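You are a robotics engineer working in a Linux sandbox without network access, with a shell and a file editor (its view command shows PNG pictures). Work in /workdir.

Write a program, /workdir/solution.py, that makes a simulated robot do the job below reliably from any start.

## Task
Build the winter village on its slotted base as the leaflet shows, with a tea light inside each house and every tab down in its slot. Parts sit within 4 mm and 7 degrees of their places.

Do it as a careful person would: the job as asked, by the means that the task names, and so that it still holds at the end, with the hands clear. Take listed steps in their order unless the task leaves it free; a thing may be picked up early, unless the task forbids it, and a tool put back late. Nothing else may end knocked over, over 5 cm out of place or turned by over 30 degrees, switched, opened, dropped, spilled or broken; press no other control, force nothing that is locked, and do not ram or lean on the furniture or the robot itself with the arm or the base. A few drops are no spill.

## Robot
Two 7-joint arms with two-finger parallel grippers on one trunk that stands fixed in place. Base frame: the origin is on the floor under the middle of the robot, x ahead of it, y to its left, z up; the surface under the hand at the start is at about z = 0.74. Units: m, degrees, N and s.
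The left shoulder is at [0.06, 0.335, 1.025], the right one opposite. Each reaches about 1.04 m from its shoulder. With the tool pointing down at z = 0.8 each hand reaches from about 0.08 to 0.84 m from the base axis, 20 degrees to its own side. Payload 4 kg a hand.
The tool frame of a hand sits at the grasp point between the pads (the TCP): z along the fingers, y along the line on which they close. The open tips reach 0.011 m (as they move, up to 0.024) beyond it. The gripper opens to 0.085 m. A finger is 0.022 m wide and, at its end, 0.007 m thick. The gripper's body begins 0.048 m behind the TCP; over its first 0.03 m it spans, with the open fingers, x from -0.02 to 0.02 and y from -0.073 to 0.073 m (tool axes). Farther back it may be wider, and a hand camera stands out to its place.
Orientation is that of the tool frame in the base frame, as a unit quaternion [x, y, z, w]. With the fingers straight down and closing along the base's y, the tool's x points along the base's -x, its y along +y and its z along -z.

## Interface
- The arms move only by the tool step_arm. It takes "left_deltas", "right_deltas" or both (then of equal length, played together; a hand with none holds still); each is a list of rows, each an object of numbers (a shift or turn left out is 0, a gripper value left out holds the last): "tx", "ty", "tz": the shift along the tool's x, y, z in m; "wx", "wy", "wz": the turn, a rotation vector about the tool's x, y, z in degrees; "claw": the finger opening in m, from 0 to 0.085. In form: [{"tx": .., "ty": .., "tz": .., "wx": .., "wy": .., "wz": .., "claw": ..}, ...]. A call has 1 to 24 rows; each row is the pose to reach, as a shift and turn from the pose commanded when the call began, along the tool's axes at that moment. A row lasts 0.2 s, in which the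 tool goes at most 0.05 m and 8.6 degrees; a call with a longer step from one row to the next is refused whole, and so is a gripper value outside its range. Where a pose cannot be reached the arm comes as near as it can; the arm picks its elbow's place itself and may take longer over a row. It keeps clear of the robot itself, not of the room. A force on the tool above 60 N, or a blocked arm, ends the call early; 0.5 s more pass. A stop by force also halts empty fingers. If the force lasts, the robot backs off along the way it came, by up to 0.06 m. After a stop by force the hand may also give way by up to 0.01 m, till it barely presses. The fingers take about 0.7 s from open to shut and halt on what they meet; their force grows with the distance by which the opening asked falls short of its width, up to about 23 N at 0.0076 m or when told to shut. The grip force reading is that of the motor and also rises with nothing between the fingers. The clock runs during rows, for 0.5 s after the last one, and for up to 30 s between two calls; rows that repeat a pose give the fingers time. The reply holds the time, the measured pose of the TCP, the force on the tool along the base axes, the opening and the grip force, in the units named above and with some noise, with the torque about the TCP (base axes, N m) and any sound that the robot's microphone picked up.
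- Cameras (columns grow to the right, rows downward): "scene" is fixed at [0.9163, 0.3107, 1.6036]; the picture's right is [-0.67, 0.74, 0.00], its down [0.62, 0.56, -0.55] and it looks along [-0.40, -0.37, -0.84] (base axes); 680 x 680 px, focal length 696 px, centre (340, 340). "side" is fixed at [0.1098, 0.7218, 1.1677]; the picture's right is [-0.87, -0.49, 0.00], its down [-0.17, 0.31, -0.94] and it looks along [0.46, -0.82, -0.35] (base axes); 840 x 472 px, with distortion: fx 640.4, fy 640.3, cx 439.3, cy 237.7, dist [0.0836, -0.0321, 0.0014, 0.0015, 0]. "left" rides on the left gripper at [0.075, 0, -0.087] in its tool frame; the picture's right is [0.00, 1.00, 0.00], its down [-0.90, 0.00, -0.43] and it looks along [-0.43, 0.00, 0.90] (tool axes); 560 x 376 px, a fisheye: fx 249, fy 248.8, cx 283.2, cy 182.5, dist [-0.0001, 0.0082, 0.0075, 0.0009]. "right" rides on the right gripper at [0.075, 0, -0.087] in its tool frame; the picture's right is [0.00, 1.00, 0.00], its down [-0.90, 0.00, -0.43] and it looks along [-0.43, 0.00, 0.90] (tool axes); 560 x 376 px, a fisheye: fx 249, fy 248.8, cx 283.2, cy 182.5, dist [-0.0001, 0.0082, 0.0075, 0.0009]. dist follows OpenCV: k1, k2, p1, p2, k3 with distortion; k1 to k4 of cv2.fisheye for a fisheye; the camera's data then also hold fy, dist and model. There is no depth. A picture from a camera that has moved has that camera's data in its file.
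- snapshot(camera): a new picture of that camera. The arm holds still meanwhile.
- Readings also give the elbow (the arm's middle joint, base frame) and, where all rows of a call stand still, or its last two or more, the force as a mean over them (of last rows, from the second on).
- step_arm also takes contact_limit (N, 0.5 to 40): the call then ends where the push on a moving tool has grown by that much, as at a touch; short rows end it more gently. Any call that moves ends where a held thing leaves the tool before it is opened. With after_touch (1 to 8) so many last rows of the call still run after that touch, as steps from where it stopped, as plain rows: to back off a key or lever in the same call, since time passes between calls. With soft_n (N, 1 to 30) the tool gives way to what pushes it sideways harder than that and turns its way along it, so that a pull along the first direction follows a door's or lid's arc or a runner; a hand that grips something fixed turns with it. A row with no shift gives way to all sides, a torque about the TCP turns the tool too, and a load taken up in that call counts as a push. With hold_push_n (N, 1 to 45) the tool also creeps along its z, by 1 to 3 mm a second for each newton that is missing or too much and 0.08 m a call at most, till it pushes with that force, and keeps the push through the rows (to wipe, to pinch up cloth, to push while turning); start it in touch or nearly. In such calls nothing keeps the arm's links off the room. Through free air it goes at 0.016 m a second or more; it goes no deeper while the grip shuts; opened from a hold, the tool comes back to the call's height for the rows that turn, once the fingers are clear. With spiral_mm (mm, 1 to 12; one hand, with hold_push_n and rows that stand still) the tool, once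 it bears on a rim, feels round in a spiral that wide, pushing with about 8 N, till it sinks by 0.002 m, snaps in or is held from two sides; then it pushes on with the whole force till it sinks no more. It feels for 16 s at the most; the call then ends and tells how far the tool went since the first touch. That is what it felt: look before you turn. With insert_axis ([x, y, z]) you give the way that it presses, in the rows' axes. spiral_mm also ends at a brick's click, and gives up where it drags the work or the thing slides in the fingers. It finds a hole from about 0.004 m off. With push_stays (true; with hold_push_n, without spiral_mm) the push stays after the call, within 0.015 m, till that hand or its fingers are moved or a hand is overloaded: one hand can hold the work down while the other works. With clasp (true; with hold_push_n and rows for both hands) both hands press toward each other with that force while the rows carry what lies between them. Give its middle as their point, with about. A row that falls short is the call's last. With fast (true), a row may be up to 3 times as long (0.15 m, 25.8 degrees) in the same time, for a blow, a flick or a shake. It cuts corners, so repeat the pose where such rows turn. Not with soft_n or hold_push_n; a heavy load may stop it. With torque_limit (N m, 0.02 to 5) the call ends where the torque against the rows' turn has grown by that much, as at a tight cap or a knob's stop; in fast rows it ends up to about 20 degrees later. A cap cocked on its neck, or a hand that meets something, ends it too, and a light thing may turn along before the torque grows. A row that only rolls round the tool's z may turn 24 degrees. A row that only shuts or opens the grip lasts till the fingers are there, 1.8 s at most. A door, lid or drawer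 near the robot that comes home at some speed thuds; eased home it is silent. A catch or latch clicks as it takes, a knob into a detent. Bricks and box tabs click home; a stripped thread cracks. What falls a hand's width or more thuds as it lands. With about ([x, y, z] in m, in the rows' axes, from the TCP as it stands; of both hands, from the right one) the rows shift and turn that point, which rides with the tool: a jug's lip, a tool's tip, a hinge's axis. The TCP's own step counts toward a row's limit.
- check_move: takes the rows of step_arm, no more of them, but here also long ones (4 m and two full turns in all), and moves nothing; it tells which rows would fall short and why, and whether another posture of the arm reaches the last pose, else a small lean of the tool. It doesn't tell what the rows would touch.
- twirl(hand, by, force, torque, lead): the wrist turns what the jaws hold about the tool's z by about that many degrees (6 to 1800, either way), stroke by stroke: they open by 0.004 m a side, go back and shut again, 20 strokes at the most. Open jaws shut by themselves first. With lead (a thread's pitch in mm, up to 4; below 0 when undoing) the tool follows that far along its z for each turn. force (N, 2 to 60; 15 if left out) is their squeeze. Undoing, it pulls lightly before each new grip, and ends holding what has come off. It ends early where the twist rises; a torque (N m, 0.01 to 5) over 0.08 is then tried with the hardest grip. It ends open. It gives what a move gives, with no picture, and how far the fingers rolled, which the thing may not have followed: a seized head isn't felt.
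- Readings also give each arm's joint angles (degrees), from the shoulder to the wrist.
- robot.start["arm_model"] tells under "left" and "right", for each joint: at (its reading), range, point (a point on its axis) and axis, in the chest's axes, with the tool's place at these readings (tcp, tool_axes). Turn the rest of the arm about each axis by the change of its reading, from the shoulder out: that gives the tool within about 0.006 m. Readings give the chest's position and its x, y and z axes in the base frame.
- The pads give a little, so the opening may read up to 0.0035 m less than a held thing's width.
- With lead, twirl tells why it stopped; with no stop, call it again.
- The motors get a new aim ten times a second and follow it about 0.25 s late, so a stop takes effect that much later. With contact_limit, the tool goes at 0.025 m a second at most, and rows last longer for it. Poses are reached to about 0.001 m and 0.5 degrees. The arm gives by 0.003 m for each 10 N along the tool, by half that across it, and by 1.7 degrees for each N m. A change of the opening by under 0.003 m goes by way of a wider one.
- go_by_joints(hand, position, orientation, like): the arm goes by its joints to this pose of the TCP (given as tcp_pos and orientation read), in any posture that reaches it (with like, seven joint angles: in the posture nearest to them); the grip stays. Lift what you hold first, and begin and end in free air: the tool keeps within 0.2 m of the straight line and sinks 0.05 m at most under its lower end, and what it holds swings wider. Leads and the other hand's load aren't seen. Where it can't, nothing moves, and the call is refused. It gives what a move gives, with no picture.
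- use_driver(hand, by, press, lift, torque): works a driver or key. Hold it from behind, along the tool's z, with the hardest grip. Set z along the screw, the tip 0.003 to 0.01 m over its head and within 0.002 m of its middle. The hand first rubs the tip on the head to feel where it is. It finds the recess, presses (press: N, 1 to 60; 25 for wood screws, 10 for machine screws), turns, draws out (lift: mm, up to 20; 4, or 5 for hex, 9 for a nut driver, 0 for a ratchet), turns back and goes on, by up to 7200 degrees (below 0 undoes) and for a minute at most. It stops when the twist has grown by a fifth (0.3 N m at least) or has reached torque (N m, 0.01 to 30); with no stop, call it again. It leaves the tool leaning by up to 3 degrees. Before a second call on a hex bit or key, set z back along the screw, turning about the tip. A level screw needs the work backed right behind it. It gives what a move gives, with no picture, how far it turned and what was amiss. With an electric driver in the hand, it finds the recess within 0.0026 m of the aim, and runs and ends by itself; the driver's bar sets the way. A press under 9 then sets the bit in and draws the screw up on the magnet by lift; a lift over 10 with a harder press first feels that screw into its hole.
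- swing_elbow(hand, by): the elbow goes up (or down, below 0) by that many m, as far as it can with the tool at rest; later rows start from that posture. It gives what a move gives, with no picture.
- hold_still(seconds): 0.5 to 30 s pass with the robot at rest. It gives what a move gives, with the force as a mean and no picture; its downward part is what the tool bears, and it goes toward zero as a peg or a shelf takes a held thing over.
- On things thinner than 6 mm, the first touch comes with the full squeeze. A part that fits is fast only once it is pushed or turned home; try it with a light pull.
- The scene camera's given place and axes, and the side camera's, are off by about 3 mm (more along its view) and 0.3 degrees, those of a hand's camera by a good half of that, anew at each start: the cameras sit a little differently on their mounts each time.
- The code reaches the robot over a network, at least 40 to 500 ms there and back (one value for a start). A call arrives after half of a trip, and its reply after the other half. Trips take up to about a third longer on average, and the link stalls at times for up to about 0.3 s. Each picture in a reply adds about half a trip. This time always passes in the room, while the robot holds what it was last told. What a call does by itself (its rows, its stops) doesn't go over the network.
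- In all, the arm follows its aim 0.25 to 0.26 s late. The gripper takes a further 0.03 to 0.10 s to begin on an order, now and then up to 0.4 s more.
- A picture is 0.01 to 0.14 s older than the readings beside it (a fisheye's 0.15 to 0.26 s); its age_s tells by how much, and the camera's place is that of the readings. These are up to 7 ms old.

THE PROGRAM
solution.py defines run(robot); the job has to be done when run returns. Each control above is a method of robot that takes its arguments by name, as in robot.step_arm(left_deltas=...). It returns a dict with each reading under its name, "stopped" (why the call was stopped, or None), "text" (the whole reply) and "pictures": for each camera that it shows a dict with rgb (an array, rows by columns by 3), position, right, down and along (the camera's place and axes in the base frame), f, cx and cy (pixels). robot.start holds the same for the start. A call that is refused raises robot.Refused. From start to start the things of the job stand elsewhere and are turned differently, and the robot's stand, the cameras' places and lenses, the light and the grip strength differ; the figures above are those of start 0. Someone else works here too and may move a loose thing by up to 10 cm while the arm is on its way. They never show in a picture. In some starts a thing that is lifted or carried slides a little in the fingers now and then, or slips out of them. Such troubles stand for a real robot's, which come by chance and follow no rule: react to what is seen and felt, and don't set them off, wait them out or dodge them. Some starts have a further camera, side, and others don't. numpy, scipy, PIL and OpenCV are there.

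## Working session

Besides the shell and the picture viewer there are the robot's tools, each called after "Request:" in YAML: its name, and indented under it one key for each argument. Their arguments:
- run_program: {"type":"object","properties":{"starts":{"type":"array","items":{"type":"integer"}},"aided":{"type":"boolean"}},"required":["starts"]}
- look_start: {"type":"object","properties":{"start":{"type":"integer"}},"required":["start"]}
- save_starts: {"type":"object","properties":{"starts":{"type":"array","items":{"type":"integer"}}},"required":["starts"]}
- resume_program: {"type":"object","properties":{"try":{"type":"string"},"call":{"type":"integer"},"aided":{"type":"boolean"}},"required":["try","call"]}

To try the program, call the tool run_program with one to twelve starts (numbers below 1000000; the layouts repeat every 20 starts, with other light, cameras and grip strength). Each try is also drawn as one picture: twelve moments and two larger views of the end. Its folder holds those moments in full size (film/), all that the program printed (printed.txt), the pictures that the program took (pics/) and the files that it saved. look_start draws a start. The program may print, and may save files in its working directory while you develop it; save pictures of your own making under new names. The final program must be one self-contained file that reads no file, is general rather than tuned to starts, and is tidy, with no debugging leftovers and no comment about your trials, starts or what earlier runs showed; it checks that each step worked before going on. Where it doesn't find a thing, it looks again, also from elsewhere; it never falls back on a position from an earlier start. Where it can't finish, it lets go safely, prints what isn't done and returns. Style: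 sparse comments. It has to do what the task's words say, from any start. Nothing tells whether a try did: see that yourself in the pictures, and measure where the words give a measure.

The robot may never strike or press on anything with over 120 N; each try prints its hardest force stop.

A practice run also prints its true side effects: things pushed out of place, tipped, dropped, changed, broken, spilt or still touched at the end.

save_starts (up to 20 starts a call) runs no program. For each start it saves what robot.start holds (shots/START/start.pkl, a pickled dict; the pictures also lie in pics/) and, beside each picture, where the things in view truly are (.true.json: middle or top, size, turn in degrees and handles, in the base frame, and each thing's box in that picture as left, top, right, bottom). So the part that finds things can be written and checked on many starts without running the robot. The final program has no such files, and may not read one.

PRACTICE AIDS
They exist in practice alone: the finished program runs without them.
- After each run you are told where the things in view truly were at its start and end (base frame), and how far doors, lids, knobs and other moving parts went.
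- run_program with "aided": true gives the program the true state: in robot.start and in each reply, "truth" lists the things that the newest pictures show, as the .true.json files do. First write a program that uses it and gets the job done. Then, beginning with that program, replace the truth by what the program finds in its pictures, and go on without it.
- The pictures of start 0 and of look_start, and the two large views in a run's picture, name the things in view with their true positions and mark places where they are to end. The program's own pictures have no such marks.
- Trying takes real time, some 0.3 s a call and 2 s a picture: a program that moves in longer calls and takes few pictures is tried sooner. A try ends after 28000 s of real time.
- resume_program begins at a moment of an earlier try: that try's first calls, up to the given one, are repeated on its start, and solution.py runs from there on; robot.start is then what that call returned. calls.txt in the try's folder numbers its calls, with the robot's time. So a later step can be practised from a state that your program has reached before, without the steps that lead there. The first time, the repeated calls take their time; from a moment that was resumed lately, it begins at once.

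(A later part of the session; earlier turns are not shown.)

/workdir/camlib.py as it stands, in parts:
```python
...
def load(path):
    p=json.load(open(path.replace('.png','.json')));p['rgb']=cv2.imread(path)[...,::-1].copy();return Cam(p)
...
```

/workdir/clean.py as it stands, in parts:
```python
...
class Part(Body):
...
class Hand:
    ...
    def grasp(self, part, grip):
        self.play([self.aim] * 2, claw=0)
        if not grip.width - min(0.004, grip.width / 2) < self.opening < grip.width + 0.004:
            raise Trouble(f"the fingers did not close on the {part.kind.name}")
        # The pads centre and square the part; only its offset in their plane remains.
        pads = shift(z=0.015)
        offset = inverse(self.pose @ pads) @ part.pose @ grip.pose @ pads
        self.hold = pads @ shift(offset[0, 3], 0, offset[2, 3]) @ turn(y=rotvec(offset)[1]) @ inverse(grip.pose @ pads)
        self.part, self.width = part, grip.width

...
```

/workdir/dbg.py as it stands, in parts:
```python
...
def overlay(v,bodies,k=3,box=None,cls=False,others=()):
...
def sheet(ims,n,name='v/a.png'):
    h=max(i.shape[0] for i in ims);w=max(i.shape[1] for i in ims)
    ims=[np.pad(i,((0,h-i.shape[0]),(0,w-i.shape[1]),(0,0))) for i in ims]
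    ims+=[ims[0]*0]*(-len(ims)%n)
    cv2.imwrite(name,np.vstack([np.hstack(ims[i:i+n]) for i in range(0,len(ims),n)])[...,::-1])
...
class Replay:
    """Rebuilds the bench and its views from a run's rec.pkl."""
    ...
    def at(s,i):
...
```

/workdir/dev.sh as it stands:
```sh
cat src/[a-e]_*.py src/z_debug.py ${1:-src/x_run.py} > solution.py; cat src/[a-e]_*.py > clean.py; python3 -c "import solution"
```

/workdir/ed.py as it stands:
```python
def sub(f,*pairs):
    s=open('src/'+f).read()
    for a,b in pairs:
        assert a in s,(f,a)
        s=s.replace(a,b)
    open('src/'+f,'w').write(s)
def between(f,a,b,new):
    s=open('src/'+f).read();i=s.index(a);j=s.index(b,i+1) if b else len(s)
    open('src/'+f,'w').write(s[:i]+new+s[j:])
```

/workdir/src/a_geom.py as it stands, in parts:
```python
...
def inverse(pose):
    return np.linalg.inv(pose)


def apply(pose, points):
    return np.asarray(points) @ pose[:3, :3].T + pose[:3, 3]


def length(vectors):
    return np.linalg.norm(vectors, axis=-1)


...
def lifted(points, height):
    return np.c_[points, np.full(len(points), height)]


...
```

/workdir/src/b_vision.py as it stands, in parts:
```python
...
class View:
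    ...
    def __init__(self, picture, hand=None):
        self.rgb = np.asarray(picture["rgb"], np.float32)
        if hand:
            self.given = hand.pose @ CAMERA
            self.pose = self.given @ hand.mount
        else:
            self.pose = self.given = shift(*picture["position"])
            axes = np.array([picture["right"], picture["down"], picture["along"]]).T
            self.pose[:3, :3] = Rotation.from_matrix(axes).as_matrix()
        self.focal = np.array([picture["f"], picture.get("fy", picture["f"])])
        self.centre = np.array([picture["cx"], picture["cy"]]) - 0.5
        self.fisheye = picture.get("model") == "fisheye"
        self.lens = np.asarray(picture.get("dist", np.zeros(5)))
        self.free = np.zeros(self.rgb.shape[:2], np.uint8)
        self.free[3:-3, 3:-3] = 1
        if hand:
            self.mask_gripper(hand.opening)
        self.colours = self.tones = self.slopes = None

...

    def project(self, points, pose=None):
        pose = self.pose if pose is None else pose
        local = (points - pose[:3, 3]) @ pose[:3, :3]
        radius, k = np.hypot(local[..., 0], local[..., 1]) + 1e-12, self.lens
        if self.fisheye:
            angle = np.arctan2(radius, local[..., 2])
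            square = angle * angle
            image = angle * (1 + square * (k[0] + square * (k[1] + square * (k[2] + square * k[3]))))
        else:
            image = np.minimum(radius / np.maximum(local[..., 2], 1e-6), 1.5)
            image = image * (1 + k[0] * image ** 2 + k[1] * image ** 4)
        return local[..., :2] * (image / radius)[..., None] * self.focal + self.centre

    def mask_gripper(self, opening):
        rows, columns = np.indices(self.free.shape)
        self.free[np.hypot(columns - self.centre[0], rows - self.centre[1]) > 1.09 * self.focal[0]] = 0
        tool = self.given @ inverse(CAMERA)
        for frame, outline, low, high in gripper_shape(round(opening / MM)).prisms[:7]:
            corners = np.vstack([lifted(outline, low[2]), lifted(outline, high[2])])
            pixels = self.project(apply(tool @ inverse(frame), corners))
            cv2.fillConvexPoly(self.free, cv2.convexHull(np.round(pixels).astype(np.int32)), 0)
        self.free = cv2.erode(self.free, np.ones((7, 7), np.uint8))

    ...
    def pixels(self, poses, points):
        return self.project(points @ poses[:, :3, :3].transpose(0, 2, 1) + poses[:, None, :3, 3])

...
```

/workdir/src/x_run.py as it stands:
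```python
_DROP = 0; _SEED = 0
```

```bash
cd /workdir; cat dbg.py t_s.py show.py raw.py
```

```text
from clean import *
SHOW=np.array([(255,255,255),(0,200,200),(0,60,255),(0,110,0),(150,220,130),(130,60,20),(240,200,90),(80,80,90),(0,0,0)],float)
def overlay(v,bodies,k=3,box=None,cls=False,others=()):
    im=(v.colours@SHOW/(v.colours.sum(-1,keepdims=True)+.01) if cls else v.rgb).clip(0,255).astype(np.uint8)
    im=cv2.resize(im,None,fx=k,fy=k,interpolation=cv2.INTER_CUBIC)
    for b in bodies:
        px,n,sh=(a[0] for a in v.edge_pixels(b.pose[None],b.shape.edges))
        sh=sh>0;sh[sh]=v.sees(apply(b.pose,b.shape.edges[sh,0]),list(bodies)+list(others))
        for p in (px[sh]+.5)*k-.5: cv2.circle(im,tuple(np.round(p).astype(int)),1,(255,0,0),-1)
    if box is not None:
        c,r=box;c=(v.project(np.array(c))+.5)*k;im=cv2.getRectSubPix(im,(2*r*k,2*r*k),tuple(map(float,c)))
    return im
def sheet(ims,n,name='v/a.png'):
    h=max(i.shape[0] for i in ims);w=max(i.shape[1] for i in ims)
    ims=[np.pad(i,((0,h-i.shape[0]),(0,w-i.shape[1]),(0,0))) for i in ims]
    ims+=[ims[0]*0]*(-len(ims)%n)
    cv2.imwrite(name,np.vstack([np.hstack(ims[i:i+n]) for i in range(0,len(ims),n)])[...,::-1])
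import pickle,types
np.set_printoptions(precision=2,suppress=True,linewidth=200)
class Replay:
    """Rebuilds the bench and its views from a run's rec.pkl."""
    def __init__(s,run):
        s.rec=pickle.load(open(f'runs/{run}/rec.pkl','rb'))
        s.robot=types.SimpleNamespace(start=pickle.load(open('shots/0/start.pkl','rb')))
        s.b=(Builder if 'Builder' in globals() else Bench)(s.robot);s.kinds={k.name:k for k,_ in s.b.steps}
    def at(s,i):
        d=s.rec[i];b=s.b;h=[h for h in b.hands if h.name==d['hand']][0]
        for x,(P,o) in ((h,(d['pose'],d['opening'])),(h.mate,d['other'])):
            x.readings.update({x.name+'_tcp_pos':P[:3,3],x.name+'_orientation':Rotation.from_matrix(P[:3,:3]).as_quat(),x.name+'_opening':o});x.aim=P;x.part=None
        h.mount=d['mount'];b.base.pose=d['base'];b.mat.pose=b.table.pose=d['mat'];b.parts=[];b.leaflet.pose=d.get('leaflet') if d.get('leaflet') is not None else b.leaflet.pose
        for n,P,pl,held in d['parts']:
            p=Part(s.kinds[n],P);p.place=None if pl is None else next(q for _,q in b.steps if np.allclose(q,pl));b.parts.append(p)
            for x in b.hands:
                if x.name in held: x.part=p;x.hold=inverse(x.pose)@P
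        s.robot.snapshot=lambda camera:{'pictures':{camera:dict(d['pic'],rgb=cv2.imdecode(d['pic']['rgb'],1))}}
        s.h=h
        return b.look(h)
    def idx(s,why): return [i for i,d in enumerate(s.rec) if d['why']==why]
def things(d):
    T=d['truth']
    if isinstance(T, dict): T = T.get('things', sum([v if isinstance(v, list) else [] for v in T.values()], []))
    return [t for t in T or [] if 'centre' in t]
from ev import *
import sys,time
part=int(sys.argv[1]);only=sys.argv[2:];seen=set();cnt=0
for run,R,n,why,idx in events([r for r in RUNS if not only or r in only][part::2]):
    views=None;R.at(idx[-1]);b=R.b;M=b.missing();t0=time.time()
    if len(M)>3:
        R.at(idx[-1]+1);leaf=b.leaflet.pose;views=[R.at(j) for j in idx];b.leaflet.pose=leaf;b.find_racked(views);M=b.missing()
        S=distinct(b.sightings(M,views),.03)
        for p in S:
            if p.kind in b.missing() and p.score>SURE-.07: b.parts.append(p)
        t1=time.time();b.scenery=b.strays(views)
        print(run,'START',len(M),[(p.kind.name[:6],round(float(p.score),2)) for p in S[:7]],[k.name for k in b.missing()],'%.0f+%.0fs'%(t1-t0,time.time()-t1),flush=True);continue
    key=(run,why,str([(k.name,[(np.round(t['centre'],2).tolist()) for t in truths(R,idx,k)]) for k in M]),n if M[0].name in('fence','bear') and n%4==1 else 0)
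    if key in seen: continue
    seen.add(key);views=[R.at(j) for j in idx];k=M[0]
    T=[(t['centre'],t['tilt']) for t in truths(R,idx,k)]
    if run=='014_start0' and k.name=='fence': T=[(apply(b.mat.pose,[-.103,-.225,.001]),3)]
    if run=='014_start18' and k.name=='bear': T=[(apply(b.mat.pose,[-.032,.039,.002]),90)]
    S=distinct(b.sightings([k],views),.04)
    def err(p): return min([length(apply(p.pose,[0,0,k.height/2])-c)*1e3+abs(t-angle_between(p.pose[:3,2],UP))/4 for c,t in T],default=-1)
    print(run,n,why[0],k.name,'OK' if S and 0<=err(S[0])<5 else 'lead' if any(0<=err(p)<45 for p in S[:2]) else 'MISS' if T else '?',['%.2f e%.0f'%(p.score,err(p)) for p in S[:4]],'%.0fs'%(time.time()-t0),flush=True)
from dbg import *
import sys
R=Replay(sys.argv[1]);a,z=int(sys.argv[2]),int(sys.argv[3]);whys=sys.argv[4].split(',') if len(sys.argv)>4 else None
ims=[]
for i,d in enumerate(R.rec):
    if not a<=d['n']<=z or (whys and d['why'] not in whys): continue
    v=R.at(i);b=R.b
    held=[h for h in b.hands if h.part]
    if held:
        p=held[0].part
        for e in R.rec[i+1:]:
            if e['why']!='inspect':
                P=[q[1] for q in e['parts'] if q[3]]
                if P and d['why']=='inspect': p.pose=held[0].pose@inverse(e['pose'])@P[0]
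                break
    else: p=min(b.parts,key=lambda p:length(p.centre-apply(R.h.pose,[0,0,.1]))) if b.parts else None
    c=p.centre if p else b.base.pose[:3,3];r=int(np.clip(16/length(c-v.eye),50,130))
    im=overlay(v,[p]*bool(p)+([b.base] if 'base' in d['why'] else []),3,(c,r),others=[h.body for h in b.hands if h is not R.h]+b.parts)
    im=cv2.resize(im,(390,390),interpolation=cv2.INTER_AREA);cv2.putText(im,f"{d['n']} {d['why']}",(3,14),0,.5,(255,255,0));ims.append(im)
sheet(ims[:16],4)
from dbg import *
import sys
R=Replay(sys.argv[1]);a,z=int(sys.argv[2]),int(sys.argv[3])
ims=[]
for i,d in enumerate(R.rec):
    if not a<=d['n']<=z: continue
    im=cv2.imdecode(d['pic']['rgb'],1).copy();cv2.putText(im,f"{i} n{d['n']} {d['why']}",(3,14),0,.5,(255,255,0));ims.append(im)
sheet(ims[:9],3)
```

```bash
cd /workdir; cat > e1.py <<'E'
from ed import *
sub('src/a_geom.py',('''    return np.linalg.norm(vectors, axis=-1)''','''    return np.sqrt(np.einsum("...i,...i", vectors, vectors))'''))
between('src/b_vision.py','    def project(self','    def mask_gripper','''    def through_lens(self, x, y, z):
        radius, k = np.sqrt(x * x + y * y) + 1e-12, self.lens
        if self.fisheye:
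            angle = np.arctan2(radius, z)
            square = angle * angle
            image = angle * (1 + square * (k[0] + square * (k[1] + square * (k[2] + square * k[3]))))
        else:
            image = np.minimum(radius / np.maximum(z, 1e-6), 1.5)
            image = image * (1 + k[0] * image ** 2 + k[1] * image ** 4)
        image = image / radius
        return np.stack([way * image * f + centre for way, f, centre in zip((x, y), self.focal, self.centre)], -1)

    def project(self, points, pose=None):
        return self.through_lens(*np.moveaxis(apply(inverse(self.pose if pose is None else pose), points), -1, 0))

''')
sub('src/b_vision.py',('''        return self.project(points @ poses[:, :3, :3].transpose(0, 2, 1) + poses[:, None, :3, 3])''',
'''        rows = np.float32(inverse(self.pose) @ poses).transpose(1, 0, 2)[:3]
        return self.through_lens(*rows @ np.float32(lifted(points, 1)).T)'''),
('''        self.focal = np.array([picture["f"], picture.get("fy", picture["f"])])
        self.centre = np.array([picture["cx"], picture["cy"]]) - 0.5''','''        self.focal = float(picture["f"]), float(picture.get("fy", picture["f"]))
        self.centre = float(picture["cx"]) - 0.5, float(picture["cy"]) - 0.5'''),
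('''np.asarray(picture.get("dist", np.zeros(5)))''','''[float(k) for k in picture.get("dist", np.zeros(5))]'''))
E
cat ed.py; python3 e1.py; sh dev.sh; python3 t_m.py 015_start54 | cut -c1-200
```

```text
def sub(f,*pairs):
    s=open('src/'+f).read()
    for a,b in pairs:
        assert a in s,(f,a)
        s=s.replace(a,b)
    open('src/'+f,'w').write(s)
def between(f,a,b,new):
    s=open('src/'+f).read();i=s.index(a);j=s.index(b,i+1) if b else len(s)
    open('src/'+f,'w').write(s[:i]+new+s[j:])
['VmHWM:\t  274864 kB\n', 'VmRSS:\t  274864 kB\n']
1.2618532180786133 ['VmHWM:\t  275380 kB\n', 'VmRSS:\t  275380 kB\n']
85.19212818145752 ['VmHWM:\t  348520 kB\n', 'VmRSS:\t  291132 kB\n'] [('teal roof', np.float64(0.85)), ('tea light', np.float64(0.83)), ('blue roof', np.float64(0.71)), ('tea light', np.float64(0.63))
         12403337 function calls in 85.192 seconds

   Ordered by: cumulative time
   List reduced from 216 to 18 due to restriction <18>

   ncalls  tottime  percall  cumtime  percall filename:lineno(function)
        1    0.013    0.013   85.190   85.190 /workdir/clean.py:1218(sightings)
     1177    9.029    0.008   70.773    0.060 /workdir/clean.py:561(likeness)
       54    0.299    0.006   67.907    1.258 /workdir/clean.py:643(poses_around)
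       54    0.208    0.004   66.282    1.227 /workdir/clean.py:630(climb)
     6701    3.449    0.001   46.158    0.007 /workdir/clean.py:528(edge_pixels)
    16857    8.010    0.000   42.628    0.003 /workdir/clean.py:525(pixels)
   116827   36.091    0.000   36.091    0.000 /workdir/clean.py:460(project)
      366    0.004    0.000   15.491    0.042 /workdir/clean.py:653(fit)
     8954    0.074    0.000   11.244    0.001 /workdir/clean.py:507(sees)
     8954    0.443    0.000   10.878    0.001 /workdir/clean.py:235(in_sight)
      366    0.026    0.000   10.717    0.029 /workdir/clean.py:598(refine)
    86680    2.839    0.000    9.035    0.000 /workdir/clean.py:198(hides)
   652140    8.649    0.000    8.649    0.000 {method 'reduce' of 'numpy.ufunc' objects}
     3246    0.448    0.000    7.961    0.002 /workdir/clean.py:536(match)
     6701    1.308    0.000    6.873    0.001 /workdir/clean.py:63(unit)
    29613    0.059    0.000    6.237    0.000 /workdir/clean.py:59(length)
     1098    0.135    0.000    2.641    0.002 /workdir/clean.py:587(solve)

Traceback (most recent call last):
  File "/workdir/e1.py", line 2, in <module>
    sub('src/a_geom.py',('''    return np.linalg.norm(vectors, axis=-1)''','''    return np.sqrt(np.einsum("...i,...i", vectors, vectors))'''))
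    ~~~^^^^^^^^^^^^^^^^^^^^^^^^^^^^^^^^^^^^^^^^^^^^^^^^^^^^^^^^^^^^^^^^^^^^^^^^^^^^^^^^^^^^^^^^^^^^^^^^^^^^^^^^^^^^^^^^^^^^^^^^^^^^^^^^^^^^^^^^
  File "/workdir/ed.py", line 2, in sub
    s=open('src/'+f).read()
      ~~~~^^^^^^^^^^
FileNotFoundError: [Errno 2] No such file or directory: 'src/src/a_geom.py'
```

```bash
cd /workdir; sed -i "s#'src/#'#" e1.py; python3 e1.py && sh dev.sh && python3 t_m.py 015_start54 | cut -c1-150 | grep -v '^$' | head -22
```

```text
['VmHWM:\t  274676 kB\n', 'VmRSS:\t  274676 kB\n']
1.0843243598937988 ['VmHWM:\t  275312 kB\n', 'VmRSS:\t  275312 kB\n']
48.90707612037659 ['VmHWM:\t  312816 kB\n', 'VmRSS:\t  283280 kB\n'] [('teal roof', np.float64(0.85)), ('tea light', np.float64(0.83)), ('blue roof', 
         19202290 function calls (19198754 primitive calls) in 48.906 seconds
   Ordered by: cumulative time
   List reduced from 215 to 18 due to restriction <18>
   ncalls  tottime  percall  cumtime  percall filename:lineno(function)
        1    0.015    0.015   48.905   48.905 /workdir/clean.py:1221(sightings)
     1177    9.450    0.008   30.808    0.026 /workdir/clean.py:564(likeness)
       54    0.312    0.006   27.369    0.507 /workdir/clean.py:646(poses_around)
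       54    0.088    0.002   25.664    0.475 /workdir/clean.py:633(climb)
      366    0.006    0.000   19.728    0.054 /workdir/clean.py:656(fit)
      366    0.030    0.000   14.407    0.039 /workdir/clean.py:601(refine)
     6701    2.616    0.000   13.326    0.002 /workdir/clean.py:531(edge_pixels)
     8954    0.084    0.000   12.391    0.001 /workdir/clean.py:509(sees)
     8954    0.484    0.000   11.704    0.001 /workdir/clean.py:235(in_sight)
    86680    3.070    0.000    9.742    0.000 /workdir/clean.py:198(hides)
     3246    0.518    0.000    8.897    0.003 /workdir/clean.py:539(match)
    16857    1.429    0.000    6.906    0.000 /workdir/clean.py:527(pixels)
   116827    5.065    0.000    6.351    0.000 /workdir/clean.py:460(through_lens)
     1098    0.151    0.000    5.367    0.005 /workdir/clean.py:590(solve)
    30744    0.302    0.000    5.093    0.000 /workdir/clean.py:607(errors)
```

```bash
cd /workdir; for s in 41 43 44 46 47 50 51 54 55; do grep TROUBLE runs/015_start$s/log.txt | sed -E 's/^\[[0-9]+\] TROUBLE in ([a-z_]+) call [0-9]+ :/\1/; s/(tea light|(blue|teal) (side|gable) wall|(blue|teal) roof|(short|tall) fir (foot|crown)|fence|bear)/X/'; done | sort | uniq -c | sort -rn | cut -c1-200; for s in 41 43 44 46 47 50 51 54 55; do grep -E 'did not close|closed.*flush|no hand' runs/015_start$s/log.txt | sed -E 's/TROUBLE in [a-z_]+ call/F/; s/the fingers did not close on the//; s/\[[^]]*\]$//' | cut -c1-80 | sed "s/^/$s /" | tr -s ' ' | uniq -f5 -c; done
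```

```text
     72 inspect the X slipped out of the fingers
     31 seat the X did not go down into its place
     30 close_on the fingers did not close on the X
     15 seat the X slipped out of the fingers
      5 swing the right arm finds no way to where it is needed
      5 install the X could not be brought to its place
      4 hand_over the X slipped out of the fingers
      3 close_on the fingers met something on the way to the X
      2 inspect the X is not seen in the fingers
      1 feel the X slipped out of the fingers
      1 41 [266] F 100 : tea light
      1 41 [726] closed left call 301 cost 3.9 w 37.0/36.5 flush [135. -9. -2.] 
      1 41 [1493] closed right call 635 cost 3.0 w 65.2/65.1 flush [-120. 20. 14.] 
      1 41 [2021] closed left call 853 cost 3.1 w 56.0/55.9 flush [174. -0. -0.] 
      1 41 [3449] closed left call 1478 cost 2.4 w 52.0/51.9 flush [172. 0. -0.] 
      1 41 [3792] closed right call 1604 cost 5.1 w 54.8/55.5 flush [-66. -8. 4.] 
      1 41 [4018] F 1697 : fence
      1 41 [4248] closed left call 1792 cost 3.1 w 38.0/38.7 flush [31. 2. -1.] 
      1 41 [4632] F 1968 : bear
      1 41 [4734] closed left call 2005 cost 3.4 w 36.0/35.3 flush [165. 4. 18.] 
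      1 43 [831] closed left call 335 cost 2.3 w 43.0/42.9 flush [91. 2. -1.] 
      1 43 [1129] closed left call 460 cost 2.3 w 43.0/42.8 flush [168. -0. -2.] 
      1 43 [1671] closed left call 682 cost 3.0 w 65.1/65.3 flush [85. 10. 6.] 
      1 43 [2623] closed left call 1098 cost 3.1 w 60.9/60.6 flush [308. -37. -20.] 
      1 43 [2802] closed right call 1155 cost 2.9 w 45.0/44.8 flush [-81. 0. -1.] 
      1 43 [3272] closed right call 1331 cost 2.9 w 45.0/44.7 flush [-90. 0. -1.] 
      1 44 [672] closed left call 299 cost 2.3 w 43.0/43.0 flush [167. -1. 1.] 
      1 44 [1129] closed left call 482 cost 3.0 w 66.0/65.4 flush [99. 32. 5.] 
      1 44 [3314] closed left call 1419 cost 2.4 w 52.0/51.9 flush [119. 0. 0.] 
      1 44 [3497] closed right call 1489 cost 2.4 w 52.0/52.1 flush [-198. 0. 1.] 
      1 46 [972] closed right call 449 cost 2.3 w 43.0/42.5 flush [-93. 0. -1.] 
      1 46 [1225] closed left call 551 cost 2.5 w 43.0/43.2 flush [187. -0. 0.] 
      1 46 [2630] closed right call 1153 cost 2.3 w 56.0/55.9 flush [-30. -33. -3.] 
      1 46 [3587] F 1594 : tall fir foot
      1 47 [933] closed right call 437 cost 2.3 w 43.0/42.7 flush [-158. -0. -0.] 
      1 47 [1355] closed right call 621 cost 2.9 w 65.2/65.0 flush [-174. -3. 3.] 
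      1 47 [2075] F 946 : short fir foot
      1 47 [2286] closed left call 1025 cost 2.5 w 60.9/60.8 flush [182. 0. 2.] 
      1 47 [2590] F 1146 : tall fir foot
      1 47 [2706] closed right call 1183 cost 3.2 w 57.2/56.9 flush [-252. -0. 0.] 
      1 47 [3032] closed left call 1336 cost 3.7 w 35.6/35.7 flush [179. -2. 3.] 
      1 47 [3295] F 1439 : fence
      1 47 [3398] closed right call 1478 cost 2.4 w 52.0/51.8 flush [-145. -1. 0.] 
      1 47 [3752] closed right call 1629 cost 3.3 w 36.0/34.7 flush [-180. -3. 5.] 
      1 50 [130] F 59 : tea light
      4 50 [1801] F 706 : teal side wall
      1 50 [2965] closed right call 1089 cost 3.7 w 55.0/54.3 flush [-90. 0. -6.] 
      2 50 [3194] F 1175 : teal side wall
      1 50 [3840] closed right call 1402 cost 2.3 w 56.0/56.1 flush [-140. 0. 0.] 
      1 50 [4469] F 1663 : short fir foot
      1 51 [386] closed left call 191 cost 3.9 w 37.0/36.4 flush [102. -14. 5.] 
      1 51 [640] closed right call 321 cost 2.9 w 43.0/43.0 flush [-180. 0. 3.] 
      1 51 [760] closed right call 374 cost 2.3 w 43.0/42.4 flush [-150. 0. 0.] 
      1 51 [867] F 435 : teal side wall
      1 51 [1472] closed right call 745 cost 2.6 w 65.1/65.4 flush [-164. 0. -0.] 
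      1 51 [1886] closed right call 958 cost 2.3 w 56.0/56.1 flush [-150. -0. 0.] 
      9 51 [4399] F 2293 : bear
      1 55 [1296] closed right call 582 cost 2.3 w 43.0/42.3 flush [-176. 0. -0.] 
      1 55 [1961] closed right call 870 cost 2.6 w 56.0/55.9 flush [-151. -9. 16.] 
      2 55 [2819] F 1257 : tall fir foot
      1 55 [2996] closed right call 1335 cost 3.2 w 57.2/56.9 flush [-10. 1. 0.] 
      1 55 [3159] closed left call 1392 cost 3.2 w 57.2/57.1 flush [143. -12. 14.] 
      3 55 [3404] F 1492 : short fir crown
```

```bash
cd /workdir; ./lg 015_start50 '^\[1[0-9][0-9]\]' 12 260; echo; ./lg 015_start50 '^\[(1[7-9]|2[0-9]|3[0-4])[0-9][0-9]\]' 70 200 | grep -v check_move
```

```text
[100]   update bear 0.36 [ 0.2 -0.   0.1  0.5 -0.   0.1] 
[100]   loose 48 [('0.88', [306, -309, 757], 'truth-est [0.13 0.05 0.46] tilt 0/2'), ('0.85', [279, 311, 757], 'truth-est [-0.12 -0.05  0.18] tilt 0/0'), ('0.84', [260, 227, 775], 'truth-est [-0.34 -0.17 -1.21] tilt 0/0'), ('0.84', [243, -207, 772], 'truth-est
[100] STEP tea light call 48
[112]   update tea light 0.87 [ 0.4 -0.1 -0.7  0.   0.1  0.7] truth-est [ 0.29 -0.08  0.88] tilt 0/0
[112]   close 54 [('0.87', [279, 311, 756], 'truth-est [ 0.34 -0.12  1.03] tilt 0/1')] 5s
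[130] TROUBLE in close_on call 59 : the fingers did not close on the tea light
[160]   loose 73 [('0.87', [326, 293, 757], 'truth-est [-0.07  0.43 -0.07] tilt 0/1')] 18s

[1724]   loose 683 [('0.68', [343, 154, 753], 'truth-est [-0.42 -0.52 -0.15] tilt 96/96'), ('0.33', [366, 132, 790], 'truth-est [-23.32  20.99 -37.42] tilt 96/115')] 6s
[1748]   close 692 [('0.72', [343, 153, 753], 'truth-est [-0.03 -0.32 -0.01] tilt 96/96')] 6s
[1772]   update teal side wall 0.92 [ 0.1  0.3 -0.1  0.3 -0.1  0.3] truth-est [-0.15 -0.26 -0.11] tilt 96/96
[1772]   close 698 [('0.92', [343, 153, 756], 'truth-est [-0.15 -0.25 -2.76] tilt 96/96')] 4s
[1801] TROUBLE in close_on call 706 : the fingers did not close on the teal side wall
[1830]   loose 720 [('0.72', [343, 154, 753], 'truth-est [0.19 0.17 0.12] tilt 96/96')] 7s
[1859]   close 730 [('0.91', [343, 154, 756], 'truth-est [-0.    0.08 -2.66] tilt 96/96')] 14s
[1859]   pickup True 27.5s
[1900]   update teal side wall 0.92 [ 0.2 -2.4  0.5  0.1 -0.1  0.1] truth-est [ 0.19  0.29 -0.11] tilt 96/96
[1900]   close 736 [('0.92', [343, 154, 756], 'truth-est [ 0.19  0.29 -2.67] tilt 96/96')] 8s
[1900]   pickup True 24.0s
[1944] TROUBLE in close_on call 742 : the fingers did not close on the teal side wall
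[1975]   loose 756 [('0.72', [342, 150, 753], 'truth-est [0.05 0.22 0.43] tilt 96/96')] 4s
[2001]   close 766 [('0.71', [342, 150, 753], 'truth-est [-0.01  0.25  0.13] tilt 96/96')] 12s
[2065]   loose 791 [('0.68', [342, 150, 752], 'truth-est [0.04 0.01 0.78] tilt 96/96'), ('0.34', [365, 128, 798], 'truth-est [-22.74  22.14 -44.65] tilt 96/165')] 10s
[2092]   close 800 [('0.72', [342, 150, 753], 'truth-est [-0.02  0.25  0.09] tilt 96/96')] 10s
[2126]   close 810 [('0.72', [342, 150, 753], 'truth-est [-0.07  0.21  0.08] tilt 96/96')] 11s
[2160]   update teal side wall 0.91 [-0.2  0.1  0.2 -0.3  0.1 -0.6] truth-est [ 0.12  0.02 -0.18] tilt 96/96
[2160]   close 818 [('0.76', [328, 150, 754], 'truth-est [14.12  0.05 -1.3 ] tilt 96/84')] 5s
[2160]   pickup True 15.1s
[2206] TROUBLE in close_on call 829 : the fingers did not close on the teal side wall
[2232]   loose 842 [('0.72', [342, 150, 753], 'truth-est [0.04 0.25 0.  ] tilt 96/96'), ('0.41', [360, 124, 787], 'truth-est [-18.07  25.96 -34.34] tilt 96/56')] 7s
[2256]   close 851 [('0.71', [342, 150, 753], 'truth-est [-0.14  0.11  0.17] tilt 96/96')] 6s
[2288]   close 862 [('0.71', [342, 150, 753], 'truth-est [0.02 0.33 0.14] tilt 96/96')] 7s
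[2347]   loose 888 [('0.67', [342, 150, 753], 'truth-est [-0.14  0.08  0.07] tilt 96/96'), ('0.37', [369, 139, 802], 'truth-est [-27.28  11.25 -48.75] tilt 96/11')] 13s
[2378]   close 897 [('0.72', [342, 150, 753], 'truth-est [0.16 0.4  0.36] tilt 96/96')] 6s
[2404]   close 907 [('0.72', [342, 150, 753], 'truth-est [ 0.09  0.34 -0.01] tilt 96/96'), ('0.34', [381, 149, 795], 'truth-est [-39.21   0.86 -41.55] tilt 96/134')] 3s
[2404]   pickup True 14.2s
[2441]   update teal side wall 0.91 [-0.2 -0.3  0.1 -0.1  0.1 -0.1] truth-est [0.12 0.15 0.28] tilt 96/96
[2441]   close 916 [('0.74', [340, 150, 759], 'truth-est [ 1.81 -0.07 -6.47] tilt 96/93')] 3s
[2467] TROUBLE in close_on call 922 : the fingers did not close on the teal side wall
[2496]   loose 936 [('0.72', [342, 150, 753], 'truth-est [0.37 0.24 0.05] tilt 96/96'), ('0.37', [320, 145, 733], 'truth-est [22.15  4.71 20.34] tilt 96/47')] 8s
[2521]   close 945 [('0.72', [342, 150, 753], 'truth-est [0.47 0.01 0.15] tilt 96/96')] 8s
[2579]   loose 970 [('0.74', [327, 150, 754], 'truth-est [14.57  0.18 -0.99] tilt 96/84'), ('0.42', [316, 156, 726], 'truth-est [26.13 -5.59 26.85] tilt 96/13')] 8s
[2605]   close 979 [('0.72', [341, 150, 753], 'truth-est [0.71 0.26 0.19] tilt 96/96')] 15s
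[2643]   close 990 [('0.72', [341, 150, 753], 'truth-est [0.61 0.1  0.17] tilt 96/96'), ('0.33', [348, 139, 781], 'truth-est [ -6.31  11.46 -27.69] tilt 96/20')] 14s
[2643]   pickup True 25.2s
[2689]   update teal side wall 0.91 [-0.3 -0.1  0.   0.3  0.1 -0.2] truth-est [ 0.58 -0.11  0.44] tilt 96/96
[2689]   close 998 [('0.71', [341, 150, 753], 'truth-est [ 0.59 -0.11  0.45] tilt 96/96')] 5s
[2689]   pickup False 12.6s
[2731]   loose 1011 [('0.90', [342, 150, 756], 'truth-est [ 0.19  0.32 -2.87] tilt 96/97')] 5s
[2756]   close 1022 [('0.71', [342, 150, 753], 'truth-est [ 0.46  0.1  -0.03] tilt 96/96')] 12s
[2827]   loose 1050 [('0.69', [342, 150, 753], 'truth-est [ 0.34 -0.05  0.39] tilt 96/96'), ('0.33', [365, 126, 801], 'truth-est [-22.55  23.61 -47.89] tilt 96/164')] 20s
[2866]   close 1059 [('0.71', [341, 150, 753], 'truth-est [0.66 0.25 0.14] tilt 96/96')] 6s
[2894]   close 1069 [('0.72', [341, 150, 753], 'truth-est [0.54 0.32 0.1 ] tilt 96/96')] 3s
[2894]   pickup True 9.8s
[2923]   update teal side wall 0.91 [-0.5  0.1  0.   0.   0.1 -0.6] truth-est [ 0.58 -0.13  0.05] tilt 96/96
[2923]   close 1077 [('0.71', [341, 150, 753], 'truth-est [ 0.58 -0.14  0.04] tilt 96/96')] 8s
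[2923]   pickup True 9.7s
[2965]   closed right call 1089 cost 3.7 w 55.0/54.3 flush [-90.   0.  -6.] [ 1.1  0.  -0.5  0.   0.   0. ]
[2965]   stopped 1090 stopped in row 6 (right hand): the held thing left the tool; the commanded pose is now the measured one
[2996]   loose 1104 [('0.91', [342, 151, 756], 'truth-est [ 0.19 -0.68 -2.79] tilt 96/96')] 5s
[3017]   close 1113 [('0.71', [342, 151, 753], 'truth-est [ 0.41 -0.62  0.09] tilt 96/96')] 4s
[3079]   loose 1141 [('0.73', [328, 149, 754], 'truth-est [14.03  0.53 -0.97] tilt 96/84'), ('0.37', [369, 139, 802], 'truth-est [-26.69  10.51 -49.13] tilt 96/12')] 6s
[3103]   close 1150 [('0.72', [342, 150, 753], 'truth-est [ 0.48 -0.3   0.12] tilt 96/96')] 8s
[3135]   close 1160 [('0.71', [342, 150, 753], 'truth-est [ 0.33 -0.47  0.11] tilt 96/96'), ('0.36', [357, 154, 790], 'truth-est [-14.82  -4.33 -36.9 ] tilt 96/156')] 4s
[3135]   pickup True 9.3s
[3160]   update teal side wall 0.92 [ 0.2  0.5 -0.3  0.4 -0.   0.1] truth-est [ 0.25 -0.17 -0.16] tilt 96/96
[3160]   close 1166 [('0.92', [342, 150, 756], 'truth-est [ 0.25 -0.17 -2.73] tilt 96/96')] 6s
[3160]   pickup True 8.8s
[3194] TROUBLE in close_on call 1175 : the fingers did not close on the teal side wall
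[3229]   swing left [15.6, 15.4, -44.3, 121.9, 23.0, 68.8, 47.0]
[3232]   loose 1193 [('0.72', [336, 142, 752], 'truth-est [-0.38  0.35  0.51] tilt 96/96')] 4s
[3253]   close 1202 [('0.72', [336, 142, 753], 'truth-est [-0.27  0.31  0.31] tilt 96/96')] 5s
[3253]   pickup True 14.4s
[3289]   update teal side wall 0.91 [-0.3  0.2  0.   0.2 -0.1 -0.3] truth-est [-0.17  0.01  0.21] tilt 96/96
[3289]   close 1210 [('0.92', [336, 142, 755], 'truth-est [-0.18  0.   -2.46] tilt 96/96')] 12s
```

```bash
cd /workdir; ./lg 015_start55 '^\[(2[7-9]|3[0-9])[0-9][0-9]\]' 90 170 | grep -v -E 'check_move|loose| close ' | head -50; echo; ./lg 015_start46 '^\[(3[4-9])[0-9][0-9]\]' 60 170 | grep -v -E 'check_move|loose' | head -24
```

```text
[2705]   closed right call 1210 cost 0.0 w 3.0/3.3  [-91.  -0.   7.] [ 0.2  0.   0.3  0.  -0.1  0. ]
[2723]   inspect [-0.4  0.  -0.   0.  -0.  -0. ] 0.74
[2728]   stopped 1224 practice drop
[2728]   note 1224 {'heard': 'thud'}
[2731] TROUBLE in seat call 1224 : the tall fir foot slipped out of the fingers
[2773]   pickup True 8.3s
[2797]   update tall fir foot 0.82 [ 0.1 -1.3  0.3 -0.3 -0.2 -0.3] truth-est [0.56 0.36 0.15] tilt 90/90
[2877]   update tall fir foot 0.83 [-0.4  0.8 -0.  -0.1  0.  -1.5] truth-est [-0.41 -0.25  0.15] tilt 90/90
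[2962]   update tall fir foot 0.84 [-0.2 -0.1 -0.1  0.2  0.2 -0.9] truth-est [ 0.14 -0.38 -0.71] tilt 90/90
[2996]   closed right call 1335 cost 3.2 w 57.2/56.9 flush [-10.   1.   0.] [-0.5  0.   0.5 -0.  -0.5  0. ]
[3011]   inspect [-0.4 -0.1  0.3  0.6 -0.   0.4] 0.77
[3011]   hand over
[3032]   stopped 1352 stopped in row 9 (right hand): the held thing left the tool; the commanded pose is now the measured one
[3032]   note 1352 {'heard': 'thud'}
[3034] TROUBLE in feel call 1352 : the tall fir foot slipped out of the fingers
[3085]   pickup True 21.6s
[3128]   update tall fir foot 0.80 [-0.2  0.5  0.7 -0.3 -0.1 -1.1] truth-est [0.42 0.35 0.41] tilt 99/99
[3128]   pickup True 9.8s
[3159]   closed left call 1392 cost 3.2 w 57.2/57.1 flush [143. -12.  14.] [ 0.3 -0.   1.6  0.  -0.1 -0. ]
[3170]   inspect [ 0.1  0.4 -0.1  0.2  0.  -0.1] 0.77
[3170]   hand over
[3195]   closed right call 1408 cost 0.0 w 3.0/2.6  [-200.   53.   14.] [-0.2  0.  -1.   0.   0.3  0. ]
[3211]   inspect [-0.3 -0.   0.1 -0.   0.2  0. ] 0.78
[3235]   feel [ 0.3 -0.1 12.7] -> [ 0.  -0.2 -0.2]
[3253]   placed tall fir foot 0.79 [ 0.7  0.3 -0.  -0.4 -0.1  0.2] truth-est [ 0.16 -0.   -0.35] tilt 0/0
[3253] STEP short fir crown call 1440
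[3273]   update short fir crown 0.27 [ 0.3  0.3 -0.  -0.6  0.1  0. ] truth-est [11.95  2.56 -0.41] tilt 0/0
[3289]   closed right call 1452 cost 2.1 w 3.0/2.8  [-90.   2.  -1.] [-0.1  0.   0.8  0.   0.2 -0. ]
[3291]   stopped 1455 practice drop
[3291]   note 1455 {'heard': 'thud'}
[3295] TROUBLE in inspect call 1455 : the short fir crown slipped out of the fingers
[3347]   pickup True 14.9s
[3377]   update short fir crown 0.83 [ 0.2 -0.9  0.1 -0.4  0.  -0.4] truth-est [-0.11 -0.44 -0.02] tilt 100/99
[3377]   pickup True 12.6s
[3453]   pickup True 8.2s
[3475]   update short fir crown 0.86 [ 0.3 -1.5 -0.2 -0.5  0.1 -0.3] truth-est [ 0.3  -0.55 -0.7 ] tilt 90/89
[3475]   pickup True 14.7s
[3507]   stopped 1530 stopped in row 1 (right hand): the held thing left the tool; the commanded pose is now the measured one
[3551]   pickup False 1.6s
[3575]   update short fir crown 0.86 [-0.  -0.3  0.1 -0.9  0.2  1.3] truth-est [ 0.02 -0.12 -1.38] tilt 90/89
[3575]   pickup False 3.1s
[3629]   pickup False 1.8s
[3647]   update short fir crown 0.86 [-0.1  0.4 -0.  -0.2 -0.1  0.3] truth-est [ 0.01 -0.13 -1.14] tilt 90/90
[3647]   pickup False 1.4s
[3708]   pickup False 4.5s
[3730]   update short fir crown 0.86 [-0.1 -0.2  0.1 -0.4  0.1 -0. ] truth-est [ 0.2  -0.26 -0.95] tilt 90/90
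[3730]   pickup False 1.5s
[3779]   pickup False 1.2s
[3792]   update short fir crown 0.86 [ 0.1 -0.5 -0.3 -0.3 -0.2  0.3] truth-est [-0.04 -0.15 -0.75] tilt 90/90
[3792]   pickup False 1.3s

[3436]   close 1541 [('0.71', [571, -133, 787], 'truth-est [0.16 0.51 0.69] tilt 6/7'), ('0.35', [609, -164, 754], 'truth-est [-38.31  31.66  33.61] tilt 6/4')] 10s
[3455]   update tall fir foot 0.71 [-0.1  0.2  0.1 -0.2  0.   0.7] truth-est [-0.21  0.37  0.61] tilt 6/7
[3469]   closed right call 1553 cost 0.0 w 3.0/3.2  [-269.    0.    7.] [-0.9  0.   0.5  0.  -0.1  0. ]
[3469]   way out [12.  0. 12.]
[3471]   stopped 1556 practice drop
[3471]   note 1556 {'heard': 'thud'}
[3476] TROUBLE in inspect call 1556 : the tall fir foot slipped out of the fingers
[3529]   close 1579 [('0.81', [470, 14, 768], 'truth-est [-0.64  0.09 -0.97] tilt 90/90')] 9s
[3529]   pickup False 3.4s
[3551]   update tall fir foot 0.80 [ 0.2 -1.5 -0.2  0.2 -0.  -2.4] truth-est [-0.57  0.39  0.66] tilt 90/90
[3551]   close 1585 [('0.81', [470, 14, 769], 'truth-est [-0.56  0.35 -1.73] tilt 90/90')] 8s
[3551]   pickup True 8.2s
[3587] TROUBLE in close_on call 1594 : the fingers did not close on the tall fir foot
[3631]   close 1616 [('0.74', [469, 12, 769], 'truth-est [ 0.    0.11 -2.3 ] tilt 90/89')] 18s
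[3631]   pickup False 2.0s
[3660]   update tall fir foot 0.76 [ 0.1 -1.8  0.5  1.1 -0.2  0.4] truth-est [ 0.19 -0.37  0.27] tilt 90/90
[3660]   close 1622 [('0.77', [469, 12, 769], 'truth-est [ 0.13 -0.3  -2.24] tilt 90/89')] 10s
[3660]   pickup False 2.6s
[3718]   close 1644 [('0.75', [469, 12, 768], 'truth-est [-0.15 -0.17 -0.88] tilt 90/90')] 10s
[3718]   pickup False 1.6s
[3738]   update tall fir foot 0.76 [ 0.3  0.1  0.3  1.  -0.3 -1. ] truth-est [ 0.1  -0.29 -0.32] tilt 90/91
[3738]   close 1650 [('0.76', [469, 12, 768], 'truth-est [ 0.08 -0.23 -1.48] tilt 90/91')] 5s
[3738]   pickup False 1.9s
[3788]   close 1672 [('0.76', [469, 12, 768], 'truth-est [-0.27 -0.19 -1.18] tilt 90/91')] 11s
```

```bash
cd /workdir; ./lg 015_start51 '^\[(4[0-9])[0-9][0-9]\]' 90 170 | grep -v -E 'check_move' | head -40
```

```text
[4002]   update bear 0.15 [ 0.  -1.2 -0.   1.2 -0.   0.1] 
[4002]   close 2098 [('0.44', [340, 255, 779], '')] 1s
[4023]   loose 2111 [] 4s
[4062]   loose 2136 [('0.40', [441, -5, 786], ''), ('0.35', [342, 260, 785], '')] 15s
[4088]   close 2147 [('0.31', [465, 41, 787], '')] 10s
[4111]   close 2158 [('0.41', [343, 258, 780], '')] 3s
[4133]   loose 2172 [('0.33', [435, 151, 788], ''), ('0.30', [375, 131, 781], '')] 8s
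[4151]   close 2181 [('0.39', [439, 147, 799], '')] 4s
[4175]   close 2192 [('0.42', [379, 134, 770], '')] 4s
[4212]   loose 2217 [('0.39', [440, -7, 790], ''), ('0.38', [340, 260, 778], '')] 14s
[4241]   close 2228 [('0.34', [424, -6, 797], '')] 4s
[4264]   close 2239 [('0.54', [341, 260, 779], '')] 2s
[4273]   update bear 0.52 [ 0.1  0.   0.1  0.1  0.  -0.1] 
[4282]   closed left call 2250 cost 0.0 w 3.0/2.6  [90. -0.  6.] [ 0.7  0.  -0.2  0.   0.1  0. ]
[4284]   stopped 2253 practice drop
[4284]   note 2253 {'heard': 'thud'}
[4290] TROUBLE in inspect call 2253 : the bear slipped out of the fingers
[4311]   loose 2267 [('0.81', [342, 61, 751], ''), ('0.40', [445, 136, 790], '')] 8s
[4337]   close 2277 [('0.82', [342, 61, 751], '')] 5s
[4337]   pickup True 17.9s
[4365]   update bear 0.81 [-0.5 -1.8 -0.4 -0.8  0.3 -1.2] 
[4365]   close 2283 [('0.81', [342, 62, 751], ''), ('0.35', [375, 56, 778], '')] 3s
[4365]   pickup True 13.5s
[4399] TROUBLE in close_on call 2293 : the fingers did not close on the bear
[4421]   loose 2307 [('0.82', [342, 52, 751], ''), ('0.39', [378, -24, 771], '')] 9s
[4442]   close 2316 [('0.85', [342, 52, 751], ''), ('0.34', [376, 63, 773], '')] 5s
[4442]   pickup True 17.1s
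[4477]   update bear 0.84 [-1.1  0.1  0.1 -0.7  0.   7.8] 
[4477]   close 2324 [('0.84', [341, 52, 751], '')] 3s
[4477]   pickup True 19.7s
[4512] TROUBLE in close_on call 2333 : the fingers did not close on the bear
[4537]   loose 2349 [('0.84', [342, 46, 751], '')] 10s
[4560]   close 2358 [('0.84', [342, 46, 750], '')] 5s
[4560]   pickup True 19.7s
[4597]   update bear 0.82 [ 0.6  1.4  0.8  1.4 -0.3  3.6] 
[4597]   close 2366 [('0.83', [342, 45, 751], '')] 3s
[4597]   pickup True 19.2s
[4639] TROUBLE in close_on call 2377 : the fingers did not close on the bear
[4665]   loose 2392 [('0.84', [342, 53, 750], ''), ('0.36', [368, 54, 783], '')] 9s
[4689]   close 2403 [('0.84', [342, 53, 750], ''), ('0.40', [360, 54, 792], '')] 5s
```

```bash
cd /workdir; cat > e1.py <<'E'
from dbg import *
ims=[]
for run,ns,name in (('015_start51',(2283,2324),'bear'),('015_start55',(1560,),'short fir crown'),('015_start46',(1622,),'tall fir foot')):
    R=Replay(run)
    for n in ns:
        I=[i for i,d in enumerate(R.rec) if d['n']<=n][-2:]
        for i in I:
            v=R.at(i);P=[p for p in R.b.parts if p.kind.name==name]
            if not P: 
                j=next(j for j in range(i,len(R.rec)) if any(q[0]==name for q in R.rec[j]['parts']));P=[Part(R.kinds[name],next(q[1] for q in R.rec[j]['parts'] if q[0]==name))]
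            p=P[0];ims.append(cv2.resize(overlay(v,[p],3,(p.centre,70 if name=='bear' else 130)),(450,450),interpolation=cv2.INTER_AREA))
    C=pickle.load(open(f'runs/{run}/calls.pkl','rb'))
    print(run,[(c[0],round(c[4]*1e3,1),np.round(np.array(c[3])*1e3).tolist()) for c in C if 'grasp' in c[7]][-9:])
sheet(ims,4)
E
python3 e1.py
```

```text
015_start51 [(2293, 0.0, [350.0, 66.0, 775.0]), (2333, 0.2, [349.0, 59.0, 775.0]), (2377, 0.1, [349.0, 46.0, 775.0]), (2420, 0.0, [350.0, 48.0, 775.0]), (2462, 0.0, [352.0, 64.0, 775.0]), (2500, 0.2, [352.0, 60.0, 775.0]), (2537, 4.5, [351.0, 45.0, 775.0]), (2576, 0.0, [354.0, 58.0, 775.0]), (2613, 0.0, [333.0, 29.0, 775.0])]
015_start55 [(1257, 0.2, [346.0, -143.0, 774.0]), (1294, 0.0, [340.0, -146.0, 775.0]), (1335, 56.9, [346.0, -133.0, 768.0]), (1392, 57.1, [528.0, -30.0, 778.0]), (1408, 2.6, [424.0, -30.0, 1037.0]), (1452, 2.8, [401.0, -363.0, 797.0]), (1492, 0.0, [406.0, -381.0, 783.0]), (1528, 34.8, [356.0, -367.0, 776.0]), (1767, 0.1, [358.0, -364.0, 775.0])]
015_start46 [(1253, 55.9, [619.0, -233.0, 767.0]), (1270, 2.7, [421.0, 24.0, 1015.0]), (1312, 14.2, [364.0, 30.0, 806.0]), (1354, 14.1, [366.0, 28.0, 806.0]), (1394, 13.9, [298.0, 206.0, 810.0]), (1440, 14.1, [516.0, 44.0, 880.0]), (1475, 3.8, [526.0, 407.0, 809.0]), (1553, 3.2, [576.0, -131.0, 826.0]), (1594, 0.0, [480.0, -23.0, 792.0])]
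```

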